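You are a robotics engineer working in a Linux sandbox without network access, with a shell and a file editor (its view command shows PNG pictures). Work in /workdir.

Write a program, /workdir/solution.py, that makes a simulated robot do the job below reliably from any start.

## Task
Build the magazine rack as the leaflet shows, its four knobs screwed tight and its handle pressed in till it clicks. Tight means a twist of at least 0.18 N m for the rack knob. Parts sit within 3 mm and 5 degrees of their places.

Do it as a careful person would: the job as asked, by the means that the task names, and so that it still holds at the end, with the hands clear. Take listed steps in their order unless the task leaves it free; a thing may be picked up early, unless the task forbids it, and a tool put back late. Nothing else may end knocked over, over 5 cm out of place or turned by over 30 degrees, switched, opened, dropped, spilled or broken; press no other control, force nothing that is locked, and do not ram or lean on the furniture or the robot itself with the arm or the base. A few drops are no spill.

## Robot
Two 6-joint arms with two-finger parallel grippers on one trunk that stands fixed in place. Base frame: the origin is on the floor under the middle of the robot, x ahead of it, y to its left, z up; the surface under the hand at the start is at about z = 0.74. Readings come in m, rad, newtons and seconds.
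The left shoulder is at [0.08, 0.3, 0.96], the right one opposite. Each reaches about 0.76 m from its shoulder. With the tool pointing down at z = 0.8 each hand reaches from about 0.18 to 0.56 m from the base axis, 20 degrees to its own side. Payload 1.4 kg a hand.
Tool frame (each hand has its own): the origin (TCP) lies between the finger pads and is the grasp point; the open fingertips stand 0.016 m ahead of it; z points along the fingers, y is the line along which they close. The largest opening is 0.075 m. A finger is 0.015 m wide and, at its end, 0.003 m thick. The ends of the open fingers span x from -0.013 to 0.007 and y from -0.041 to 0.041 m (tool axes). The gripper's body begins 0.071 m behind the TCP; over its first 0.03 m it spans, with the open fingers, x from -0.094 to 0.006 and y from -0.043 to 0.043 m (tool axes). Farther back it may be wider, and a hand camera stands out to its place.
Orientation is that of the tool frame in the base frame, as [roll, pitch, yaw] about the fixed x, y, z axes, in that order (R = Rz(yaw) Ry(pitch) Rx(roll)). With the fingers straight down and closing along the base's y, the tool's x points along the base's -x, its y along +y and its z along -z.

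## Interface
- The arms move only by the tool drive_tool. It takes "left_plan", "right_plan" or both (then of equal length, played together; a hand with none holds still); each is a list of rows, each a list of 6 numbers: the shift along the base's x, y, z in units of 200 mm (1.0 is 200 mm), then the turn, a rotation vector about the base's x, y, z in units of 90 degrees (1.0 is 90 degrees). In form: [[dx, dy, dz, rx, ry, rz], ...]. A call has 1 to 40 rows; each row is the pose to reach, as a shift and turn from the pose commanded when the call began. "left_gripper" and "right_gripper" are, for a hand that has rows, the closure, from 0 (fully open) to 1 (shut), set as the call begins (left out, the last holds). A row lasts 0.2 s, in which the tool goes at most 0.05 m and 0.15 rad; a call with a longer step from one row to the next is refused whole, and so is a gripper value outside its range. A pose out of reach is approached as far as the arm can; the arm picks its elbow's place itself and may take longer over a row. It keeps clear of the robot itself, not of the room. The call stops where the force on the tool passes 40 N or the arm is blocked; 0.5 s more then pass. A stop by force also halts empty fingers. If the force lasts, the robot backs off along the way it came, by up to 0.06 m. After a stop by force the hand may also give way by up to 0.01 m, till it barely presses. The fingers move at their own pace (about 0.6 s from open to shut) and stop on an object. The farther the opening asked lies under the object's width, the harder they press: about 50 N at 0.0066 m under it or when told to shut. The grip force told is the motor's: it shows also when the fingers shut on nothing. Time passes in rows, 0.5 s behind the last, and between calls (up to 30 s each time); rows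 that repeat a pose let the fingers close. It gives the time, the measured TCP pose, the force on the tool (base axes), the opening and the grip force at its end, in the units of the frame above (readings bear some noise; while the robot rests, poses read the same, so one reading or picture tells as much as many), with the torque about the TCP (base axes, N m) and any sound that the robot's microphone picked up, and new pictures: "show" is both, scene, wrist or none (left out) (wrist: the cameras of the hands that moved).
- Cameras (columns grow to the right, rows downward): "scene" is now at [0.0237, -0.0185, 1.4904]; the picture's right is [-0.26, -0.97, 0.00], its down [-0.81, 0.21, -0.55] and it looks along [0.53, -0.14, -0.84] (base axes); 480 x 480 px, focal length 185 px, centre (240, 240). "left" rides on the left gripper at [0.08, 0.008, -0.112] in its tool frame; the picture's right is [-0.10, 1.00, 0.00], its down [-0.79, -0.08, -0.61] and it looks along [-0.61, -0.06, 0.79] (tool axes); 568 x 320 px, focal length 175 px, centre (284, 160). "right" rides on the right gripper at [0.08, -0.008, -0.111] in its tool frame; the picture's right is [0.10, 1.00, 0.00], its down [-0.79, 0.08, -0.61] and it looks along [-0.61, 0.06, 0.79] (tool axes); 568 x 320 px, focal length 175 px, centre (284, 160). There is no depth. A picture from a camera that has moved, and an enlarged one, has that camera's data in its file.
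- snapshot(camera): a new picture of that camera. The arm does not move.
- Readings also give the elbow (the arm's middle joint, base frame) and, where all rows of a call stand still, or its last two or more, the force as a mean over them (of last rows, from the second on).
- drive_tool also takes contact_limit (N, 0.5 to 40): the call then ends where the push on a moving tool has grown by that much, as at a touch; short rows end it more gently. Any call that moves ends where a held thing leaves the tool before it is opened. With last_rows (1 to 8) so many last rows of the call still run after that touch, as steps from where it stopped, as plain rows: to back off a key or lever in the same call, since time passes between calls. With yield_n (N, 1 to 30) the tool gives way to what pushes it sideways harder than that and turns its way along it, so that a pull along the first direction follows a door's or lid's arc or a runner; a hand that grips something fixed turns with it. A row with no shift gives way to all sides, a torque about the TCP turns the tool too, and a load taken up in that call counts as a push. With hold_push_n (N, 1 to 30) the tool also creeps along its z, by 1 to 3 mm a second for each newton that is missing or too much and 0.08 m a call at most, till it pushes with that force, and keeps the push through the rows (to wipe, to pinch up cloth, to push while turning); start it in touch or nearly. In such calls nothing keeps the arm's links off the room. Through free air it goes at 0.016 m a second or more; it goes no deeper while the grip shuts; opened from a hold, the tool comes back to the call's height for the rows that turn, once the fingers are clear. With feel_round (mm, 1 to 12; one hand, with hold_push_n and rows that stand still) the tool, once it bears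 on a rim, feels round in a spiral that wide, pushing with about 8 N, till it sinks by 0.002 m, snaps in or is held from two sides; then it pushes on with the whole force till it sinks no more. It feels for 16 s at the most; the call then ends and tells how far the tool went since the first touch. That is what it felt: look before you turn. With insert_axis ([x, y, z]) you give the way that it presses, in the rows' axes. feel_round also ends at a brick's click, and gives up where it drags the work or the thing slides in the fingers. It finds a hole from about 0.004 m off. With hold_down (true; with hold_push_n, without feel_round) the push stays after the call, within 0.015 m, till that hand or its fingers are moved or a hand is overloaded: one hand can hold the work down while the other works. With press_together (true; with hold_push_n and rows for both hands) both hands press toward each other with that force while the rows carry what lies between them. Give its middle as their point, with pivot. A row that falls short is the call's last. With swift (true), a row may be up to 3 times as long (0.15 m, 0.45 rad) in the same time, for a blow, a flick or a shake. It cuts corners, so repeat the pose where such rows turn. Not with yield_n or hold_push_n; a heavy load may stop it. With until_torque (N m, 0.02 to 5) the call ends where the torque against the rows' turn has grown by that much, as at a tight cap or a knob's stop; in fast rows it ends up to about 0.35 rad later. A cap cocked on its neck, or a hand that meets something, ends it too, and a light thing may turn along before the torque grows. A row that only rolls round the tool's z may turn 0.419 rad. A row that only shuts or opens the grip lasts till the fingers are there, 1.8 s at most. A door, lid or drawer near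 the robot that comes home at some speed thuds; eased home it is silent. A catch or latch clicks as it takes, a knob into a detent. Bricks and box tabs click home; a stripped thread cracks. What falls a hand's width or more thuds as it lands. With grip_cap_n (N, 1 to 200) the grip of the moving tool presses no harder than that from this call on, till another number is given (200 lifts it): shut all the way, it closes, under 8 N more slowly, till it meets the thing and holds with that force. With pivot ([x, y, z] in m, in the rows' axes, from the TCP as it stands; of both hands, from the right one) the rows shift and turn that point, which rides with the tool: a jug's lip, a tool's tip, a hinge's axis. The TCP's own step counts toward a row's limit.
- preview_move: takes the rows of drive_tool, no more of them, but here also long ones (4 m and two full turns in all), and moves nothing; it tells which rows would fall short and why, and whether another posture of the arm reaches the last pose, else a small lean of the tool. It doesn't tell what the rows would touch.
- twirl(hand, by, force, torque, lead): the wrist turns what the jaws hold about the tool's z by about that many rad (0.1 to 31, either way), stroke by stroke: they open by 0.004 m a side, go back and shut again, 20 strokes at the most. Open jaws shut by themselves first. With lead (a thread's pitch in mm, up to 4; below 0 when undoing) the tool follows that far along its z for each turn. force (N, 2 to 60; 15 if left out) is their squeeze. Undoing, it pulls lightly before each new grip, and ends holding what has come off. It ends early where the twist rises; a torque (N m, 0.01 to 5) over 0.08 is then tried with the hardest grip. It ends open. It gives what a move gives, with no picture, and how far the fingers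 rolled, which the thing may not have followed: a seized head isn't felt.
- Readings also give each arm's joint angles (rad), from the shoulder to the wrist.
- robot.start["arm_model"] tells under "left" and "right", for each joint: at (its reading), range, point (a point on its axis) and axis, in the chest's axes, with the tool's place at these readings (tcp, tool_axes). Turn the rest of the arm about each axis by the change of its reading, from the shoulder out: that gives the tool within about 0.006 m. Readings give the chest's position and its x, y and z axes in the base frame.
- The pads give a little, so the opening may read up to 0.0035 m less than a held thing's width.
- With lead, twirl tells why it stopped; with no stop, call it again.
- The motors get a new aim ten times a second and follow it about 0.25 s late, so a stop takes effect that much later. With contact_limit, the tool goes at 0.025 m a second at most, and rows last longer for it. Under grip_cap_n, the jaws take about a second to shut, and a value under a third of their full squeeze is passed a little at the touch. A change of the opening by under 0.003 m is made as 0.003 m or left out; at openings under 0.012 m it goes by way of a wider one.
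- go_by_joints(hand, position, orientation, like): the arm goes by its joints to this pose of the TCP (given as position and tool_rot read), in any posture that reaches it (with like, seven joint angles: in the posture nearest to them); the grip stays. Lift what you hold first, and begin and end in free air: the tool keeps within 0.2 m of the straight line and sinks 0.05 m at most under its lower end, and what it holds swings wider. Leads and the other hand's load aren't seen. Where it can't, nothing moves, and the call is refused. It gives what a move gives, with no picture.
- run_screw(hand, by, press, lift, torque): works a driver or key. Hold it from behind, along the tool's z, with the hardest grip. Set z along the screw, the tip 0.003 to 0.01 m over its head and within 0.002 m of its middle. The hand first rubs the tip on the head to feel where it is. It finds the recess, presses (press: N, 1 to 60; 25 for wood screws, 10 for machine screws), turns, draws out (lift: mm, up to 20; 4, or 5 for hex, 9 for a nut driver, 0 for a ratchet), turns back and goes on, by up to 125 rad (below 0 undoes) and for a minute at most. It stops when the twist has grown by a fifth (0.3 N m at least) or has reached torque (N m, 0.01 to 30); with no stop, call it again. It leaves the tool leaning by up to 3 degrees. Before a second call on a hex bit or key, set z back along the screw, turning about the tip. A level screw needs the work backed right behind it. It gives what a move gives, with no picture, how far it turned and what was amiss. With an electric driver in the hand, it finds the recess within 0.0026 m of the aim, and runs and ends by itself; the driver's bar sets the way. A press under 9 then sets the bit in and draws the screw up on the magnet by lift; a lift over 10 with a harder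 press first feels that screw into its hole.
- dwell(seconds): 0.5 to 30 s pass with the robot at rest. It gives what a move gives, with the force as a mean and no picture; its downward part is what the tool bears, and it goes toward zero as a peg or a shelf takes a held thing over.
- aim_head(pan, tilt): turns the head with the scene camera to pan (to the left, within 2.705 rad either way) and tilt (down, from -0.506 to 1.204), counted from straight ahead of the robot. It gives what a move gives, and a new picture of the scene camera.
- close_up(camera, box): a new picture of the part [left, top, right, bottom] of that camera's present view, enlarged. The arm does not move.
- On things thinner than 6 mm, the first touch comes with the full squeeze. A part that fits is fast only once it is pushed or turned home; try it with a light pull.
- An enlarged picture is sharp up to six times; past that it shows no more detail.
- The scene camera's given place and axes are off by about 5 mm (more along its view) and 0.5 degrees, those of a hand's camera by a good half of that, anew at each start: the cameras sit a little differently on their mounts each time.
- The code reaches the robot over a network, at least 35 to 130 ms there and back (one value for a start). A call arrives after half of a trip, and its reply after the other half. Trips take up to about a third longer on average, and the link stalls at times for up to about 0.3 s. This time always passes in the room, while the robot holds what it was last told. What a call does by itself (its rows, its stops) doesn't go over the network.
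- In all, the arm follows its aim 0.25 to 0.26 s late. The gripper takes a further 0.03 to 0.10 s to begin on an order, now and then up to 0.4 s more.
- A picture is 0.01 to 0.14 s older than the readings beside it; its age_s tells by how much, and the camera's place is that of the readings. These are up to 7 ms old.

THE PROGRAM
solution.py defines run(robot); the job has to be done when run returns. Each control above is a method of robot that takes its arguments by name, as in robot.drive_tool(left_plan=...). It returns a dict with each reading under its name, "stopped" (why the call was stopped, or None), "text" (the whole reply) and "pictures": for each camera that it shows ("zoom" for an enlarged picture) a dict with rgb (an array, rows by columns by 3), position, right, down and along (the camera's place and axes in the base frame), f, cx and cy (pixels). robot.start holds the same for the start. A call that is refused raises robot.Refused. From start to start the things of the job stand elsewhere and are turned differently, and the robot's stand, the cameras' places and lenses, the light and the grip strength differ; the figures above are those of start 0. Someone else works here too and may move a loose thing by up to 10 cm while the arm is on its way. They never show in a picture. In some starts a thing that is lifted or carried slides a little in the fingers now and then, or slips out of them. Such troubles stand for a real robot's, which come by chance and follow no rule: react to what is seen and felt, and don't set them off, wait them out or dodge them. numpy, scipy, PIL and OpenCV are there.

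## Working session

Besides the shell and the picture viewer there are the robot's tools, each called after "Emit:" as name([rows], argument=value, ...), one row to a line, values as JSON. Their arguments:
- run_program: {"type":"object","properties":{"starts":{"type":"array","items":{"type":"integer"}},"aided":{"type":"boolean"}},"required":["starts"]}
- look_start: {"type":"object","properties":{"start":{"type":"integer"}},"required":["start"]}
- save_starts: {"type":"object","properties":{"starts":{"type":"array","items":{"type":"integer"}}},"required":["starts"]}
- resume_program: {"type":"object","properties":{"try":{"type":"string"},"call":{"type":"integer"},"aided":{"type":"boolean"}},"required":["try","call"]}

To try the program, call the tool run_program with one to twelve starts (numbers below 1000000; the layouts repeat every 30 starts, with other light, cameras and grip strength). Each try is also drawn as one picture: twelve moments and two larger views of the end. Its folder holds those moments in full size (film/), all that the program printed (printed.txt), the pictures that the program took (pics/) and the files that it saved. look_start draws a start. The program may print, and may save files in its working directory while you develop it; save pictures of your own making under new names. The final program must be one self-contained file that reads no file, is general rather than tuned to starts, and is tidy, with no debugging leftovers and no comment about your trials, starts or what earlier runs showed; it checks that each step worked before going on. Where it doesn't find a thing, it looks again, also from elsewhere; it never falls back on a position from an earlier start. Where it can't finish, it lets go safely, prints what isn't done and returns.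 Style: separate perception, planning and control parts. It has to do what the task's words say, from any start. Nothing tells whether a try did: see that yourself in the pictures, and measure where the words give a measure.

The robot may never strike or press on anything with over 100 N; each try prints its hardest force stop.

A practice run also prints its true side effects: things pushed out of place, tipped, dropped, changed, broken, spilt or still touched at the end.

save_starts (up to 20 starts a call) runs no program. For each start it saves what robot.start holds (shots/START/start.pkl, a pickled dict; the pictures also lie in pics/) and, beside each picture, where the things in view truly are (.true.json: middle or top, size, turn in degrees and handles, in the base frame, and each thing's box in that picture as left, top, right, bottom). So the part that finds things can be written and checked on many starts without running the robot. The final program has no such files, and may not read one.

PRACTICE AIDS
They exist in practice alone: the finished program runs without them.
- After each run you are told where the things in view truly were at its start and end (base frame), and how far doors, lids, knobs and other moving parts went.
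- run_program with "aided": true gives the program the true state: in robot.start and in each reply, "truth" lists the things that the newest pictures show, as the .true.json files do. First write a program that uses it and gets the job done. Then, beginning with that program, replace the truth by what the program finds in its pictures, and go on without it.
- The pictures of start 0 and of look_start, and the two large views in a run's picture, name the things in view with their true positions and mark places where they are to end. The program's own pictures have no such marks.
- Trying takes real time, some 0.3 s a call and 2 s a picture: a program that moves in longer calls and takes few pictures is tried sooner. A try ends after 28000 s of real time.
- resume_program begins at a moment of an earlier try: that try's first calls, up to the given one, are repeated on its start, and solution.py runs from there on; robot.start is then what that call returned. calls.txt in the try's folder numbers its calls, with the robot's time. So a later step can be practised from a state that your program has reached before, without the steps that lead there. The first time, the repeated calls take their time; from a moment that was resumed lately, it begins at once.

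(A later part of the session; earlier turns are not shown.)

```bash
cd /workdir && ls && wc -l src/*.py && for s in 61 63 68 71 73 79; do echo "#### $s"; grep -E "^==|!!|truth|attempt" runs/023_start$s/log.txt | cut -c1-200 | head -40; done
```

```text
bak
build.py
crop.py
dev.py
devwrap.py
ed.py
exp
kin.py
lay.py
layouts.py
lg.sh
mont.py
pic.py
pics
py
runs
shots
sm.sh
solution.py
src
st
start0
v.py
   485 src/p1_model.py
   314 src/p2_fit.py
   394 src/p3_map.py
   477 src/p4_plan.py
   150 src/p5_control.py
   460 src/p6_job.py
  2280 total
#### 61
== flip knob
   attempt -3.2 [330.7 -19.8 756.5] [-0.  0.  1.] False
   attempt -2.6 [330.8 -19.8 756.5] [-0.  0.  1.] False
   attempt -2.6 [330.5 -19.9 756.4] [ 0. -0.  1.] False
   attempt -0.2 [330.3 -20.4 756.5] [-0.  0.  1.] False
   attempt -20.8 [329.9 -20.2 754. ] [-0. -0. -1.] False
   attempt -8.1 [331.7 -20.1 756. ] [ 0.3 -1.  -0. ] False
   attempt -6.5 [331.2 -20.2 755.4] [ 0.5 -0.9  0. ] False
   attempt 1.3 [331.4 -20.8 755.6] [ 0.9 -0.4  0. ] True
   attempt 1.6 [330.7 -20.  755. ] [ 0.9 -0.3  0. ] False
   attempt -7.8 [331.1 -20.6 755.1] [ 0.7  0.7 -0. ] False
   attempt -10.2 [330.8 -20.4 755.4] [ 0.6  0.8 -0. ] False
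   attempt -6.4 [330.9 -20.2 754.8] [0.5 0.9 0. ] False
   attempt -7.7 [331.3 -19.9 756.7] [-0.5  0.8 -0. ] False
   attempt 0.2 [330.6 -20.5 755.7] [-0.9  0.5 -0. ] False
   attempt -7.6 [330.2 -21.5 755.9] [-1.   0.3 -0. ] False
   attempt -4.0 [330. -21. 756.] [-0.6 -0.8  0. ] False
   attempt -4.1 [330.2 -21.2 755.2] [-0.6 -0.8  0. ] False
   attempt -4.8 [330.1 -20.2 756.7] [ 0. -0.  1.] False
   attempt -3.4 [330.9 -19.6 756.8] [-0.  0.  1.] False
   attempt -3.9 [331.  -19.6 756.8] [-0.  0.  1.] False
   attempt 1.8 [329.7 -19.8 756.4] [-0.  0.  1.] True
   attempt -22.6 [329.9 -20.1 754.5] [-0. -0. -1.] False
   attempt -8.9 [331.4 -19.3 755.8] [ 0.4 -0.9  0. ] False
   attempt -6.0 [331.1 -20.  755.6] [ 0.5 -0.8  0. ] False
   attempt 0.9 [331.6 -20.2 754.8] [ 0.9 -0.4  0. ] True
   attempt -0.3 [330.7 -20.1 755.4] [ 0.9 -0.3  0. ] False
   attempt -11.0 [330.8 -20.6 755.6] [ 0.6  0.8 -0. ] False
   attempt -10.2 [330.8 -20.4 755.5] [ 0.6  0.8 -0. ] False
   attempt -7.3 [330.8 -20.3 754.9] [ 0.5  0.9 -0. ] False
   attempt -5.5 [331.1 -19.9 756.9] [-0.6  0.8 -0. ] False
   attempt 3.4 [330.3 -20.4 755.3] [-0.9  0.4 -0. ] True
   attempt -6.7 [330.3 -20.7 755.3] [-0.9  0.3 -0. ] False
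   attempt -3.6 [330.1 -20.9 755.7] [-0.7 -0.7  0. ] False
   attempt -3.9 [330.2 -21.2 755.3] [-0.7 -0.8  0. ] False
   truth knob at [336. -22. 754.] err [-5.7  1.6  1.3] yaw -89.4/153.0 tilt 90.0/116
== flip knob
   attempt 25.5 [372.4 -14.7 754.8] [-0.  0.  1.] True
   attempt 24.1 [372.4 -14.7 754.7] [-0.  0.  1.] True
   attempt 24.5 [372.3 -14.7 754.7] [-0. -0.  1.] True
#### 63
== flip knob
!! setup the knob slipped out of the fingers
   attempt 18.0 [458.5 182.  750.7] [0. 0. 1.] True
   attempt 19.8 [458.6 182.  750.8] [-0.  0.  1.] True
   attempt 19.9 [458.6 182.  750.8] [-0.  0.  1.] True
   attempt 21.7 [458.4 182.  750.9] [-0.  0.  1.] True
   attempt 0.4 [457.9 182.1 748.3] [ 0. -0. -1.] True
   attempt 4.6 [457.3 181.4 749.3] [ 0.1 -1.   0. ] True
   attempt 1.1 [458.5 180.6 750.2] [ 0.4 -0.9  0. ] False
   attempt -1.1 [458.7 182.2 750.7] [ 0.7 -0.7  0. ] False
   attempt 1.7 [458.8 182.5 749.4] [ 1.   0.1 -0. ] True
   attempt 5.2 [458.5 182.2 750.3] [ 0.9  0.4 -0. ] True
   attempt -1.1 [459.1 181.7 750.3] [ 0.5  0.9 -0. ] False
   attempt 0.2 [458.9 182.  750.7] [ 0.1  1.  -0. ] False
   attempt -0.3 [459.  182.2 750.2] [-0.5  0.9 -0. ] False
   attempt -1.8 [458.2 182.9 749.9] [-0.8  0.6 -0. ] False
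   attempt -6.4 [457.5 182.4 748.7] [-1.  -0.1  0. ] False
   attempt 3.4 [457.2 181.7 750. ] [-0.8 -0.6  0. ] True
   attempt 3.0 [458.7 181.  749.7] [-0.6 -0.8  0. ] True
   truth knob at [457. 182. 751.] err [ 1.4  0.  -0.1] yaw -93.6/-151.0 tilt 0.0/0
== done find a knob 74
== checkpoint find a knob call 74 t=101
== flip rail
!! setup a rail that has fallen over cannot be turned up
!! a rail that has fallen over cannot be turned up
!! a rail that has fallen over cannot be turned up
!! gave up
== drop knob
   attempt 17.3 [545.2 183.8 754.4] [ 0. -0.  1.] True
   attempt 17.5 [545.2 183.9 754.4] [ 0. -0.  1.] True
   attempt 16.6 [545.2 183.9 754.5] [-0. -0.  1.] True
   attempt 22.9 [545.1 184.  754.8] [ 0. -0.  1.] True
   attempt 14.3 [544.6 183.9 752.3] [-0.  0. -1.] True
   attempt 4.0 [545.  183.9 753.8] [ 0.2 -1.  -0. ] True
   attempt 6.0 [545.4 184.2 754.8] [ 0.4 -0.9 -0. ] True
   attempt -0.1 [545.4 184.2 754.3] [ 0.7 -0.7 -0. ] False
   attempt 6.7 [545.3 184.2 754.4] [0.9 0.3 0. ] True
   attempt 8.0 [545.4 184.4 754.2] [0.9 0.4 0. ] True
   attempt -1.4 [545.1 184.1 754.4] [0.5 0.9 0. ] False
   attempt 6.1 [543.7 184.2 752.6] [-0.  1.  0.] True
#### 68
== flip knob
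   attempt 5.6 [ 455.6 -206.1  754.3] [ 0. -0.  1.] True
   attempt 5.3 [ 455.6 -206.2  754.3] [ 0. -0.  1.] True
   attempt 3.8 [ 455.4 -206.2  754.3] [0. 0. 1.] True
   attempt 8.4 [ 456.8 -207.4  756.3] [ 0. -0.  1.] True
   attempt -12.4 [ 456.7 -206.9  753.9] [-0.  0. -1.] False
   attempt 2.8 [ 456.4 -207.3  754.2] [-0.5 -0.9 -0. ] True
   attempt -2.8 [ 457.  -206.8  753.4] [ 0.6 -0.8 -0. ] False
   attempt -3.7 [ 457.6 -207.2  753.7] [ 0.6 -0.8 -0. ] False
   attempt -4.9 [ 457.4 -207.4  754.7] [1.  0.3 0. ] False
   attempt 4.9 [ 457.4 -206.3  753.9] [0.8 0.6 0. ] True
   attempt 8.6 [ 456.5 -207.   753.7] [0.6 0.8 0. ] True
   attempt -2.7 [ 456.4 -206.8  753.5] [0.3 0.9 0. ] False
   attempt 4.0 [ 455.9 -205.2  753.5] [-0.6  0.8  0. ] True
   attempt 4.2 [ 455.8 -205.   753.5] [-0.6  0.8  0. ] False
   attempt -14.2 [ 456.3 -206.   755. ] [-1.  -0.2 -0. ] False
   attempt 26.5 [ 456.3 -206.9  754.7] [-0.7 -0.7 -0. ] True
   attempt 27.6 [ 456.5 -207.1  754.2] [-0.7 -0.7 -0. ] True
   truth knob at [ 453. -206.  754.] err [ 3.5 -1.1  0.2] yaw 89.5/136.0 tilt 90.0/90
== flip knob
!! setup a knob that has fallen over cannot be turned up
!! a knob that has fallen over cannot be turned up
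!! a knob that has fallen over cannot be turned up
!! gave up
== flip rail
!! setup a rail that has fallen over cannot be turned up
!! a rail that has fallen over cannot be turned up
!! a rail that has fallen over cannot be turned up
!! gave up
== drop knob
   attempt 8.3 [ 480.1 -149.8  756.9] [0. 0. 1.] True
   attempt 7.5 [ 479.9 -150.2  756.4] [-0.  0.  1.] True
   attempt 7.8 [ 480.  -150.4  756.5] [-0.  0.  1.] True
   attempt 9.4 [ 480.5 -150.5  756.1] [0. 0. 1.] True
   attempt -16.6 [ 479.6 -149.5  754.4] [-0. -0. -1.] False
   attempt 0.6 [ 479.2 -150.   754.4] [-0.2 -1.   0. ] False
   attempt -6.2 [ 479.4 -150.4  754.2] [-0. -1.  0.] False
   attempt 15.3 [ 481.2 -150.4  754.6] [ 1.  -0.2  0. ] True
   attempt 19.7 [ 481.3 -150.9  754.8] [ 1.  -0.1  0. ] True
   attempt 17.8 [ 481.4 -150.4  754.7] [ 1.  -0.1  0. ] True
#### 71
== flip knob
   attempt 8.3 [ 378.5 -150.6  755.5] [-0. -0.  1.] True
   attempt 8.2 [ 378.5 -150.6  755.5] [0. 0. 1.] True
   attempt 10.5 [ 378.4 -150.6  755.6] [0. 0. 1.] True
   attempt 10.4 [ 378.5 -150.2  755.8] [0. 0. 1.] True
   attempt -12.0 [ 377.7 -150.3  753.5] [-0. -0. -1.] False
   attempt -12.7 [ 378.8 -150.1  754.8] [ 0.1 -1.   0. ] False
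   attempt 1.9 [ 378.8 -150.6  754.2] [ 0.6 -0.8  0. ] True
   attempt 6.8 [ 379.4 -150.1  754.5] [ 0.8 -0.6  0. ] True
   attempt -4.6 [ 379.1 -148.9  754.4] [ 1.  -0.3  0. ] False
   attempt -6.0 [ 379.2 -149.9  754.5] [ 0.7  0.7 -0. ] False
   attempt -3.1 [ 379.2 -149.5  754.2] [ 0.6  0.8 -0. ] False
   attempt -2.2 [ 378.5 -149.7  754.7] [-0.4  0.9 -0. ] False
   attempt 26.2 [ 378.1 -149.1  754.7] [-0.7  0.7 -0. ] True
   attempt 27.9 [ 378.  -149.2  754.6] [-0.7  0.7 -0. ] True
   attempt -12.1 [ 377.9 -148.8  754.1] [-1.   0.2 -0. ] False
   attempt -2.4 [ 378.  -150.6  754.8] [-0.7 -0.7  0. ] False
   attempt 1.9 [ 378.4 -151.1  754.2] [-0.6 -0.8  0. ] False
   truth knob at [ 370. -148.  754.] err [ 8.  -1.2  0.6] yaw -91.1/-135.0 tilt 90.0/90
== flip knob
   attempt 16.6 [ 424.8 -145.9  754.5] [0. 0. 1.] True
   attempt 16.8 [ 424.8 -145.9  754.5] [-0.  0.  1.] True
   attempt 15.6 [ 424.8 -145.9  754.5] [0. 0. 1.] True
   attempt 22.9 [ 424.7 -146.   754.6] [-0.  0.  1.] True
   attempt 57.1 [ 424.3 -145.8  752.2] [ 0. -0. -1.] True
   attempt 1.5 [ 425.5 -145.9  754. ] [ 0.1 -1.   0. ] False
   attempt 3.6 [ 425.  -146.   753.9] [ 0.4 -0.9  0. ] True
   attempt -0.2 [ 425.1 -146.   753.7] [ 0.9 -0.4  0. ] False
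   attempt 5.6 [ 425.2 -145.9  753.3] [ 1. -0.  0.] True
   attempt 0.2 [ 424.5 -145.4  753.6] [ 0.6  0.8 -0. ] False
   attempt 2.7 [ 425.3 -146.1  753.6] [ 0.5  0.8 -0. ] False
   attempt -1.9 [ 423.9 -145.3  753.7] [-0.1  1.  -0. ] False
   attempt 0.5 [ 424.4 -145.   753.6] [-0.6  0.8 -0. ] True
   attempt 5.3 [ 423.9 -145.8  753.6] [-0.9  0.5 -0. ] True
   attempt -0.0 [ 423.5 -145.8  753.6] [-1.  0. -0.] False
   attempt -5.7 [ 423.9 -145.6  753.9] [-0.9 -0.5  0. ] False
   attempt 5.5 [ 424.6 -146.5  753. ] [-0.5 -0.9  0. ] True
   truth knob at [ 417. -145.  751.] err [ 7.3 -0.8  1.2] yaw -87.6/-118.0 tilt 180.0/180
== done turn a knob up 126
== checkpoint turn a knob up call 126 t=198
#### 73
== flip knob
   attempt 4.4 [395.1  85.5 756.5] [-0. -0.  1.] True
   attempt 2.9 [395.3  84.7 757.5] [ 0. -0.  1.] True
   attempt 5.6 [395.4  85.  757.2] [ 0. -0.  1.] True
   attempt 4.6 [395.4  85.2 757.1] [ 0. -0.  1.] True
   attempt -16.3 [394.9  85.2 755.1] [-0.  0. -1.] False
   attempt -1.7 [394.6  84.8 756.1] [-0.1 -1.  -0. ] False
   attempt -9.8 [394.5  85.1 755.1] [ 0.6 -0.8 -0. ] False
   attempt 0.3 [396.1  84.5 755. ] [ 0.9 -0.4 -0. ] False
   attempt 2.1 [396.2  84.6 755.1] [ 1.  -0.2 -0. ] True
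   attempt -12.1 [395.1  85.6 756.7] [0.7 0.7 0. ] False
   attempt 3.1 [395.   85.7 755.7] [0.1 1.  0. ] True
   attempt 6.0 [394.4  84.2 755.2] [0.1 1.  0. ] True
   attempt -4.0 [395.5  85.5 756. ] [-0.5  0.9  0. ] False
   attempt -2.3 [394.2  85.2 755.5] [-0.9  0.4  0. ] False
   attempt -9.5 [394.8  85.2 755.6] [-1.   0.1  0. ] False
   attempt -12.8 [394.2  84.8 756.1] [-0.8 -0.6 -0. ] False
   attempt 0.1 [394.7  84.6 755.8] [-0.3 -1.  -0. ] True
   truth knob at [396.  87. 753.] err [-1.6 -2.8  2.2] yaw 90.6/172.0 tilt 90.0/116
== flip knob
   attempt 13.8 [391.   88.7 751.8] [-0. -0.  1.] True
   attempt 13.4 [391.   88.8 751.9] [-0. -0.  1.] True
   attempt 14.1 [391.   88.8 751.9] [-0. -0.  1.] True
   attempt 25.1 [390.8  89.1 751.8] [-0. -0.  1.] True
   attempt -0.7 [390.4  88.9 749.6] [ 0.  0. -1.] False
   attempt 0.4 [391.2  88.2 751.7] [ 0.1 -1.  -0. ] False
   attempt 4.0 [391.   89.3 751.7] [ 0.5 -0.9 -0. ] True
   attempt -2.0 [391.5  89.4 750.5] [ 0.8 -0.6 -0. ] False
   attempt 4.7 [391.3  89.3 750.3] [1.  0.1 0. ] True
   attempt 2.7 [390.8  89.  751.4] [0.8 0.6 0. ] False
   attempt 2.2 [391.2  88.9 751.6] [0.5 0.9 0. ] False
   attempt 4.8 [391.1  89.  752. ] [0.1 1.  0. ] True
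   attempt 5.1 [389.7  89.2 750. ] [-0.4  0.9  0. ] True
   attempt -0.9 [391.   90.2 750.2] [-0.8  0.6  0. ] False
   attempt -5.9 [390.2  89.3 750. ] [-1. -0. -0.] False
   attempt 0.2 [390.   88.7 750.6] [-0.9 -0.5 -0. ] False
   attempt 4.0 [389.8  88.8 751. ] [-0.5 -0.9 -0. ] False
   truth knob at [393.  93. 751.] err [-2.2 -3.9  0.8] yaw -88.5/-148.0 tilt 0.0/0
== flip rail
!! setup the rail is no longer where it was
#### 79
== flip knob
!! setup the knob is no longer where it was
== done turn a knob up 60
== checkpoint turn a knob up call 60 t=107
   attempt 8.5 [ 351.8 -176.6  755.2] [-0. -0.  1.] True
   attempt 6.8 [ 351.8 -176.6  755.2] [-0. -0.  1.] True
   attempt 8.5 [ 351.8 -176.7  755.2] [-0. -0.  1.] True
   attempt 10.7 [ 351.7 -176.2  755.5] [-0. -0.  1.] True
   attempt -11.4 [ 351.8 -175.5  753.4] [ 0.  0. -1.] False
   attempt 1.8 [ 352.5 -176.3  754.7] [-0.5 -0.9 -0. ] False
   attempt 2.7 [ 352.5 -176.2  754.3] [ 0.7 -0.8 -0. ] True
   attempt 10.5 [ 352.6 -176.1  754.2] [ 0.8 -0.6 -0. ] True
   attempt -2.0 [ 351.9 -176.6  753.5] [ 1.  -0.1 -0. ] False
   attempt 2.0 [ 352.5 -175.8  753.6] [0.6 0.8 0. ] True
   attempt 3.2 [ 352.4 -175.6  754.1] [0.5 0.8 0. ] True
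   attempt -3.4 [ 350.5 -176.1  753.7] [-0.2  1.   0. ] False
   attempt 27.6 [ 351.3 -175.3  753.6] [-0.8  0.6  0. ] True
   attempt 27.9 [ 351.2 -175.4  753.7] [-0.8  0.6  0. ] True
   attempt -2.8 [ 351.1 -175.6  754.4] [-1.   0.3  0. ] False
   attempt -1.5 [ 351.9 -176.9  754.2] [-0.6 -0.8 -0. ] False
   attempt -1.2 [ 351.9 -177.   754.3] [-0.6 -0.8 -0. ] False
   truth knob at [ 352. -174.  754.] err [-0.8 -1.4 -0.3] yaw 89.9/49.0 tilt 90.0/90
== done find a knob 78
== checkpoint find a knob call 78 t=142
== done turn a knob up 99
== checkpoint turn a knob up call 99 t=184
   attempt 24.1 [ 359.8 -179.4  751.2] [-0.  0.  1.] True
   attempt 24.9 [ 359.8 -179.4  751.2] [-0.  0.  1.] True
   attempt 25.1 [ 359.8 -179.4  751.2] [-0.  0.  1.] True
   attempt 27.1 [ 359.5 -179.3  751.1] [-0.  0.  1.] True
   attempt -1.0 [ 359.2 -179.   748.9] [ 0. -0. -1.] False
   attempt -2.7 [ 359.4 -179.1  750.3] [-0.1 -1.   0. ] False
   attempt 1.4 [ 360.1 -179.4  749.4] [ 0.4 -0.9  0. ] True
   attempt 1.2 [ 359.7 -179.8  750. ] [ 0.7 -0.7  0. ] False
   attempt -0.7 [ 360.3 -179.4  749.6] [ 1.  0. -0.] False
   attempt -2.2 [ 359.7 -179.7  750.9] [ 0.8  0.6 -0. ] False
   attempt -0.3 [ 360.  -179.   749.9] [ 0.3  0.9 -0. ] False
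   attempt 0.7 [ 358.9 -178.6  749.9] [ 0.3  1.  -0. ] False
   attempt 5.7 [ 359.3 -178.9  749.4] [-0.5  0.9 -0. ] True
   attempt 0.3 [ 359.  -178.8  749.1] [-0.8  0.7 -0. ] False
```

```bash
cd /workdir && cat src/p6_job.py
```

```text
# =============================================================================
# JOB
# =============================================================================

# Where to aim, in units of a part's play, as one try after another fails to go in.
AIMS = [(0, 0)] * 3 + [(1, 0), (-1, 0), (0, 1), (0, -1)]


class Builder:
    ATTEMPTS, MOST_STEPS = 6, 80
    # Twists as read. The least has the 0.18 N m asked for, the wrist's friction and the reading's scatter in it.
    TWIST_LEAST, TWIST_WANTED = 0.33, 0.43
    PUSH_FIRM, PUSH_MOST = 24, 33

    def __init__(self, robot):
        self.world = World({side: Hand(side, (0.06, y, 0.96)) for side, y in (("left", 0.3), ("right", -0.3))})
        self.hands = list(self.world.hands.values())
        self.eyes = Eyes(robot, self.world)
        self.arms = Arms(robot, self.world, self.eyes.calibrations)
        self.preparations = [("clear the view", self.wake), ("find the parts", self.get_bearings),
                             ("place the base", self.bring_base)]
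        self.fastened = []
        self.checked = False

    def open_steps(self):
        """The steps that are still to do, in the leaflet's order."""
        world = self.world
        steps = self.preparations + [("set a spindle", self.set_spindle)] * len(world.free_seats(SPINDLE))
        steps += [("set a rail", self.set_rail, seat) for seat in world.free_seats(RAIL)]
        for name, step, shape in (("screw a knob tight", self.screw_knob, KNOB), ("press in the handle", self.set_handle, HANDLE)):
            steps += [(name, step, seat) for seat in SEATS[shape] if world.seated(shape, seat) not in self.fastened]
        return steps + [("check the rack", self.inspect)] * (not self.checked)

    def next_step(self):
        """The first open step, unless the hands are free and a part has to be found or turned up before it."""
        world, steps = self.world, []
        if len(self.preparations) <= 1 and all(hand.load is None for hand in self.hands):
            steps += [(f"find a {body.name}", self.search, body) for body in world.kit if body in world.missing]
            steps += [(f"turn a {part.name} up", self.turn_up, part)
                      for part in world.waiting(RAIL) + world.waiting(KNOB) if toppled(part)]
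        return (steps + self.open_steps())[0]

    def build(self):
        """Works through the steps, trying each again after a fresh look if it fails."""
        failures = 0
        for _ in range(self.MOST_STEPS):
            if not self.open_steps() or failures >= self.ATTEMPTS:
                break
            try:
                if failures:
                    self.recover()
                name, step, *arguments = self.next_step()
                step(*arguments)
            except Trouble as trouble:
                print(f"Trouble while trying to {name}: {trouble}.")
                failures += 2 if isinstance(trouble, NoPlan) else 1
            else:
                self.preparations, failures = [rest for rest in self.preparations if rest[0] != name], 0
                STEP(self, name)
        if self.open_steps():
            self.give_up()

    # ---- Getting ready, and getting out of trouble

    def wake(self):
        """Lifts the hands out from among the things and draws them aside."""
        arms, (left, right) = self.arms, self.hands
        self.eyes.open({hand.side: arms.reading(hand) for hand in self.hands})
        arms.open(right, 0.03)
        paths = {right: [shift(0, 0.02, 0.04) @ right.tool.pose, shift(-0.02, 0.04, 0.09) @ right.tool.pose],
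                 left: [raised(left.tool.pose, 0.04), shift(-0.02, 0, 0.09) @ left.tool.pose]}
        arms.drive(paths, SLOW)
        arms.drive({hand: [tool_pose(hand.kinematics.foot * (1, 0.9, 1) + (0.19, 0, 0.08), 0, 15 * DEG), rest_pose(hand)]
                    for hand in self.hands}, FAST)

    def get_bearings(self):
        """Finds the things, and learns from them where the cameras and the hands truly are."""
        world = self.world
        for _ in range(2):
            self.eyes.survey(world.kit)
            self.eyes.level_scene_camera()
            if not world.missing:
                break
        for hand in self.hands:
            heading = hand.kinematics.heading_to(world.things()[0].place)
            place = hand.kinematics.foot + (0.29 * np.cos(heading), 0.29 * np.sin(heading), 0.05)
            self.arms.travel(hand, tool_pose(place, heading, 10 * DEG), MAX_OPENING)
            self.eyes.measure_mount(hand)
            self.eyes.look(hand)
            self.park(hand)

    def park(self, *hands):
        for hand in hands:
            if norm(hand.tool.place - rest_pose(hand)[:3, 3]) > 0.03:
                self.arms.travel(hand, rest_pose(hand))

    def make_way(self, hand, *poses):
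        """Parks a hand unless it is well to its own side of where the other one is to work."""
        if min(hand.outward * (hand.tool.place[1] - pose[1, 3]) for pose in poses) < 0.2:
            self.park(hand)

    def post(self, hand, lookout):
        if span(difference(hand.tool.pose, lookout)) > 0.03:
            self.arms.travel(hand, lookout)
            self.eyes.look(hand)

    def witness(self, hand, pose):
        """Has a hand look at a pose on the base from the side."""
        middle = self.world.base.place + 0.1 * UP
        aside = max(0.42, hand.outward * (pose[1, 3] - middle[1]) + 0.33)
        self.post(hand, plan_lookout(hand, middle, aside, self.world.obstacles()))

    def withdraw(self, hand):
        """Lets go of what is not a load, and rises if it is among the things."""
        if hand.load is None and hand_gap(hand.tool.pose, hand.opening, self.world.obstacles(hand)) > 0.03:
            return
        if hand.load is None and self.arms.squeezes(hand):
            self.arms.open(hand, hand.opening + 0.014)
        self.arms.move(hand, above(hand, hand.tool.pose, np.clip(1.02 - hand.tool.place[2], 0, 0.05)))

    def recover(self):
        for hand in self.hands:
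            self.withdraw(hand)
        self.park(*[hand for hand in self.hands if hand.load is None])
        self.eyes.survey(self.world.holders)

    def search(self, body):
        """Has all cameras look for a thing: where the head sees the like of it, where it was last, and all over the table."""
        eyes, cameras = self.eyes, [self.eyes.scene] + [hand.camera for hand in self.hands]
        self.park(*self.hands)
        places = [site[:2, 3] for site in eyes.spot(body, eyes.scene)[:1]] + [body.place[:2], (0.5, 0), (0.5, -0.3), (0.5, 0.3)]
        for place in places:
            self.park(*self.hands)
            for hand in self.hands:
                with suppress(NoPlan):
                    self.post(hand, plan_lookout(hand, np.r_[place, TABLE_Z], 0.25, self.world.obstacles(hand)))
            if any(eyes.examine(body, site) for camera in cameras for site in eyes.spot(body, camera)):
                CHECK(self, [body])
                self.park(*self.hands)
                return
        raise NoPlan(f"the {body.name} is nowhere to be seen")

    def turn_up(self, part):
        """Gives a part that has fallen over a quarter turn; how it lies then has to be seen anew."""
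        arms = self.arms
        hand, take, opening, put = plan_righting(self.world, part)
        spot = put @ inverse(take) @ part.pose
        self.park(self.world.partner(hand))
        self.take(hand, part, take, opening)
        self.touch_down(hand, spot)
        arms.move(hand, raised(hand.tool.pose, 8 * MM * abs(put[2, 1])))
        self.release(hand, part.pose)
        self.world.lose(part)
        back = hand.tool.pose @ shift(z=-0.025)
        arms.move(hand, back, raised(back, HANDLING[part.shape].rise))

    def put_back(self, hand):
        """Returns the load to where it was taken from."""
        source, rise = hand.source, HANDLING[hand.load.shape].rise
        self.make_way(self.world.partner(hand), source.pose)
        self.arms.travel(hand, holding(hand, source.pose, rise))
        self.eyes.look(hand)
        self.arms.line_up(hand, source.pose, rise)
        self.arms.feel(hand, holding(hand, source.pose, -2 * MM), 15)
        self.release(hand, source.pose, source.parent)
        self.arms.move(hand, above(hand, hand.tool.pose, rise))

    def give_up(self):
        """Empties the hands, draws them clear and tells what is left to do."""
        for action, hand in itertools.product((self.withdraw, self.put_back, self.park), self.hands):
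            try:
                if hand.load is not None or action != self.put_back:
                    action(hand)
            except Trouble as trouble:
                print(f"Trouble while letting go: {trouble}.")
        for name, count in Counter(name for name, *_ in self.open_steps()).items():
            print(f"Not done: {name}" + f" ({count} times)" * (count > 1))

    # ---- Taking and placing

    def reach_round(self, hand, body, pose, opening, rise):
        """Brings the open fingers down round a part."""
        arms, grip = self.arms, inverse(body.pose) @ pose
        arms.open(hand, opening)
        arms.travel(hand, above(hand, pose, rise))
        self.eyes.watch(hand, body)
        arms.settle(hand, above(hand, body.pose @ grip, rise), 2.5 * MM)
        arms.move(hand, raised(body.pose @ grip, 5 * MM), rests=1)
        self.eyes.watch(hand, body)
        arms.settle(hand, body.pose @ grip, 1.5 * MM)

    def take(self, hand, part, pose, opening):
        """Grips a part and lifts it."""
        rise, grip = HANDLING[part.shape].rise, inverse(part.pose) @ pose
        self.reach_round(hand, part, pose, opening, rise)
        self.arms.shut(hand)
        if not grips(hand, part):
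            self.arms.open(hand, opening)
            self.arms.move(hand, above(hand, hand.tool.pose, rise))
            if part.parent is None:
                self.world.lose(part)
            raise Trouble(f"the fingers missed the {part.name}")
        beside = to_twist(inverse(hand.tool.pose) @ part.pose @ grip) * (1, 0, 1, 0, 1, 0)
        hand.load, hand.source = part, Body("source", pose=part.local, parent=part.parent)
        part.put(hand.tool.pose @ from_twist(beside) @ inverse(grip), hand.tool)
        self.arms.move(hand, raised(hand.tool.pose, rise))

    def fetch(self, parts, seats, stroke=0):
        """Takes one of the parts that can go on to one of the seats, unless one is held already; returns the hand."""
        for hand in self.hands:
            if hand.load in parts:
                return hand
            if hand.load is not None:
                self.put_back(hand)
        hand, part, pose, opening = plan_fetch(self.world, parts, seats, stroke)
        self.make_way(self.world.partner(hand), part.pose, *seats)
        self.take(hand, part, pose, opening)
        return hand

    def touch_down(self, hand, spot):
        """Lowers the load till it stands at a spot, which tells how deep it lies in the fingers."""
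        load = hand.load
        self.arms.travel(hand, holding(hand, spot, 0.02))
        self.eyes.look(hand)
        self.arms.feel(hand, holding(hand, spot, -7 * MM), 15)
        self.eyes.look(hand)
        LOG('   touch', TW(difference(spot, load.pose)))
        load.put(raised(load.pose, spot[2, 3] - load.place[2]), hand.tool)

    def release(self, hand, pose, parent=None):
        self.arms.ease(hand)
        load, hand.load = hand.load, None
        load.put(pose, parent)
        self.arms.open(hand, HANDLING[load.shape].opening)
        return load

    def lower_in(self, hand, pose):
        """Lines the load up over its pose on the base and lowers it till it is seen to have gone in."""
        arms, base, load = self.arms, self.world.base, hand.load
        handling, seat = HANDLING[load.shape], inverse(base.pose) @ pose

        def offsets(aim):
            self.eyes.sight(hand, base.pose @ seat)
            LOG('   offsets', 1000 * peg_offsets(load, base.pose @ aim).ravel(), round(lean_of(load.pose) / DEG, 1)); CHECK(self, [load, base])
            return peg_offsets(load, base.pose @ aim)

        self.witness(self.world.partner(hand), pose)
        arms.travel(hand, holding(hand, pose, handling.depth + 0.014))
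        self.eyes.sight(hand, pose, looseness=1.5)
        for aside in AIMS:
            aim = shift(*np.multiply(aside, handling.play)) @ seat
            for _ in range(3):
                arms.line_up(hand, base.pose @ aim, handling.depth + 4 * MM)
                if norm(offsets(aim)[:, :2]).max() < handling.play:
                    break
            for push in handling.pushes:
                arms.feel(hand, holding(hand, base.pose @ aim, push), 15)
                height = offsets(seat)[:, 2].max()
                if height < handling.home:
                    return base.pose @ seat
                if height > handling.depth - 2.5 * MM:
                    break
                aim = seat
            arms.move(hand, raised(hand.tool.pose, handling.depth + 8 * MM - peg_offsets(load, pose)[:, 2].min()))
        raise Trouble(f"the {load.name} does not go in")

    def mount(self, parts, seats):
        """Fetches one of the parts and lowers it onto one of the base's seats; returns the hand and the pose."""
        hand = self.fetch(parts, [self.world.base.pose @ seat for seat in seats])
        return hand, self.lower_in(hand, plan_leave(self.world, hand, [self.world.base.pose @ seat for seat in seats]))

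    def leave(self, hand, pose):
        """Lets go of a part on the base, rises clear of it and sees that it has stayed."""
        part = self.release(hand, pose, self.world.base)
        self.arms.move(hand, raised(hand.tool.pose, HANDLING[part.shape].rise))
        self.eyes.verify(hand, [part])
        CHECK(self, [part, self.world.base])

    # ---- Step 1: the base

    def bring_base(self):
        """Slides the base to where both hands reach it, and sets the knobs where they can be taken later."""
        world = self.world
        for _ in range(3):
            way = plan_base_way(world)
            if span(difference(world.base.pose, way[-1])) < 0.02:
                break
            self.move_knobs([knob for knob in world.waiting(KNOB) if in_the_way(world, knob, way)], way)
            self.drag_base(way)
        if yaw_of(world.base.pose) < 0:
            world.base.put(world.base.pose @ turn(z=np.pi))
        self.move_knobs([knob for knob in world.waiting(KNOB)
                         if not handy(world, knob.pose, finished_beads(world, world.base.pose, [knob]))], [world.base.pose])

    def move_knobs(self, knobs, way):
        for knob in knobs:
            with suppress(NoPlan):
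                self.move_knob([knob], free_spots(self.world, knob, way))

    def move_knob(self, knobs, spots, parent=None):
        hand = self.fetch(knobs, spots)
        spot = plan_leave(self.world, hand, spots)
        self.touch_down(hand, spot)
        knob = self.release(hand, shift(*hand.load.place), parent)
        self.arms.move(hand, raised(hand.tool.pose, HANDLING[KNOB].rise))
        self.eyes.watch(hand, knob)

    def drag_base(self, way):
        """Takes a post in each hand and draws the base along the way, as far as they reach."""
        arms, base = self.arms, self.world.base
        grips, count = plan_drag(self.world, way)
        self.park(*self.hands)
        for hand, grip in grips.items():
            self.reach_round(hand, base, base.pose @ grip, POST_OPENING, POST_RISE)
        for hand in grips:
            arms.shut(hand, 30)
        if any(abs(hand.opening - POST_WIDTH) > 3 * MM for hand in grips):
            raise Trouble("the fingers missed a post")
        poses = [raised(pose, 4 * MM) for pose in [base.pose] + way[:count]] + [way[count - 1]]
        arms.drive({hand: [pose @ grip for pose in poses] for hand, grip in grips.items()}, SLOW, rests=1)
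        base.put(min(way, key=lambda pose: sum(norm(hand.tool.place - (pose @ grip)[:3, 3]) for hand, grip in grips.items())))
        for hand in grips:
            arms.open(hand, POST_OPENING)
        arms.drive({hand: [above(hand, hand.tool.pose, POST_RISE)] for hand in grips}, SLOW)
        self.park(*self.hands)
        if not self.eyes.locate(base, 6 * MM, 2.5 * DEG):
            raise Trouble("the base did not come along")
        self.eyes.survey(self.world.holders)

    # ---- Steps 2 and 3: the spindles and the rails

    def set_spindle(self):
        world = self.world
        spindles = sorted(world.waiting(SPINDLE), key=lambda spindle: norm(spindle.place - world.base.place))
        fallen = [spindle for spindle in spindles if spindle.parent is None]
        self.leave(*self.mount(spindles, world.free_seats(SPINDLE)[:None if fallen else 1]))

    def set_rail(self, seat):
        self.leave(*self.mount(self.world.waiting(RAIL), [seat]))

    # ---- Step 4: the knobs

    def screw_knob(self, seat):
        if self.world.seated(KNOB, seat) is None:
            self.start_knob(seat)
        knob = self.world.seated(KNOB, seat)
        hand, stroke = plan_strokes(self.world, knob)
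        if norm(hand.tool.place - knob.place) > 0.03:
            self.withdraw(self.world.partner(hand))
            self.make_way(self.world.partner(hand), knob.pose)
            self.reach_round(hand, knob, knob.pose @ stroke[0], HANDLING[KNOB].opening, HANDLING[KNOB].rise)
        self.run_down(hand, knob, stroke)
        self.tighten(hand, knob, stroke)
        self.fastened.append(knob)
        self.arms.move(hand, above(hand, hand.tool.pose, HANDLING[KNOB].rise))

    def start_knob(self, seat):
        """Sets a knob on its stud and turns it, pressing, till the thread has taken it."""
        world, base = self.world, self.world.base
        try:
            hand = self.fetch(world.waiting(KNOB), [base.pose @ seat], FIRST_STROKE)
        except NoPlan:
            on_rails = [base.pose @ shift(share * seat[0, 3], y, RAIL_TOP) for share in (0.5, 0.25, 0) for y in (ROW_Y, -ROW_Y)]
            self.move_knob(world.waiting(KNOB), on_rails, base)
            hand = self.fetch(world.waiting(KNOB), [base.pose @ seat], FIRST_STROKE)
        pose = plan_leave(world, hand, [base.pose @ seat], FIRST_STROKE)
        self.touch_down(hand, shift(*base.pose[:3, 0] * -0.025 * np.sign(seat[0, 3])) @ pose)
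        pose = self.lower_in(hand, pose)
        self.arms.move(hand, *[holding(hand, pose @ inverse(like), 2 * MM) for like in HANDLING[KNOB].likes[:FIRST_STROKE + 1]],
                       pace=FAST, pressing=True)
        self.release(hand, raised(pose, 5.5 * MM), base)

    def swing_back(self, hand, knob, stroke):
        """Takes the open fingers back to the start of the stroke; returns how high the knob stands over the rail."""
        arms, base = self.arms, self.world.base
        poses = [knob.pose @ grip for grip in stroke]
        here = np.argmin([span(difference(hand.tool.pose, pose)) for pose in poses])
        if span(difference(hand.tool.pose, poses[here])) > 0.02 or not grips(hand, knob):
            arms.open(hand, HANDLING[KNOB].opening)
            arms.move(hand, poses[here], pace=FAST)
        if arms.swing(hand, poses[here::-1], 0.038):
            raise Trouble("the fingers caught on something")
        fit = self.eyes.look(hand, {base: sliding(base, 2 * MM, 0.7 * DEG), knob: freedom((0, 0, MM))})
        if fit.share([knob]) < 0.3:
            raise Trouble("the knob is not on its stud")
        LOG('   height', round((knob.local[2, 3] - RAIL_TOP) * 1000, 1), 'centre', TW(difference(knob.pose @ stroke[0], hand.tool.pose))); CHECK(self, [knob])
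        arms.settle(hand, knob.pose @ stroke[0], 3.5 * MM)
        return knob.local[2, 3] - RAIL_TOP

    def run_down(self, hand, knob, stroke):
        """Spins a knob down to the rail with a light grip, which slips once it is there."""
        slipped = False
        for _ in range(200 // len(stroke)):
            if self.swing_back(hand, knob, stroke) < (2.5 if slipped else 1.1) * MM:
                return
            stopped = self.arms.swing(hand, [knob.pose @ grip for grip in stroke], 0, pressing=True, grip_cap_n=12)
            slipped = stopped or not grips(hand, knob)
        if self.swing_back(hand, knob, stroke) > 2.5 * MM:
            raise Trouble("the knob does not run down")

    def tighten(self, hand, knob, stroke):
        for _ in range(100 // len(stroke)):
            self.arms.settle(hand, knob.pose @ stroke[0], 1.5 * MM)
            self.arms.shut(hand)
            twist = self.wrench(hand, knob, stroke)
            self.arms.open(hand, HANDLING[KNOB].opening)
            LOG('   peak', twist)
            if twist >= self.TWIST_LEAST:
                knob.local[2, 3] = RAIL_TOP
                return
            self.swing_back(hand, knob, stroke)
        raise Trouble("the knob does not come tight")

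    def wrench(self, hand, knob, stroke):
        """One slow stroke with the full grip, in small steps once the knob resists; returns the twist felt at rest."""
        arms, twist = self.arms, 0.0
        sweep = -wrap(yaw_of(stroke[-1] @ inverse(stroke[0])))
        poses = [knob.pose @ turn(z=-angle) @ stroke[0] for angle in np.arange(0, sweep, 2.5 * DEG)]
        if grips(hand, knob):
            arms.drive({hand: poses}, 1.5 * SLOW, rests=3, pressing=True, until_torque=0.15)
        here = np.argmin([span(difference(hand.tool.pose, pose)) for pose in poses])
        for pose in poses[here + 1:][:20]:
            if twist < self.TWIST_WANTED and grips(hand, knob):
                arms.move(hand, pose, pace=FAST, rests=3, pressing=True)
                twist = max(twist, arms.twist_felt(hand))
        return twist

    # ---- Step 5: the handle

    def set_handle(self, seat):
        arms, handle = self.arms, self.world.handle
        if self.world.seated(HANDLE, seat) is None:
            self.fetch(self.world.waiting(HANDLE), [self.world.base.pose @ seat])
            arms.clicked = False
            self.leave(*self.mount([handle], [seat]))
        hand, pose = plan_press(self.world)
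        self.make_way(self.world.partner(hand), pose)
        self.reach_round(hand, handle, raised(pose, 3 * MM), ASTRIDE, 0.03)
        pose = hand.tool.pose
        for depth in np.arange(8, 40, 3) * MM:
            stopped = arms.drive({hand: [raised(pose, -depth)]}, CREEP, rests=2, pressing=True)
            if stopped or arms.push_felt(hand) > (self.PUSH_FIRM if arms.clicked else self.PUSH_MOST):
                break
        arms.move(hand, raised(pose, 0.03))
        if not arms.clicked:
            raise Trouble("the handle does not click")
        self.fastened.append(handle)

    def inspect(self):
        """Looks the rack over from the head and from both ends, and draws the hands clear."""
        base = self.world.base
        for hand in self.hands:
            self.witness(hand, base.pose)
        self.eyes.verify(self.hands[0], [part for part in self.world.things(base) if part is not base])
        self.park(*self.hands)
        self.checked = True


def run(robot):
    Builder(robot).build()
```

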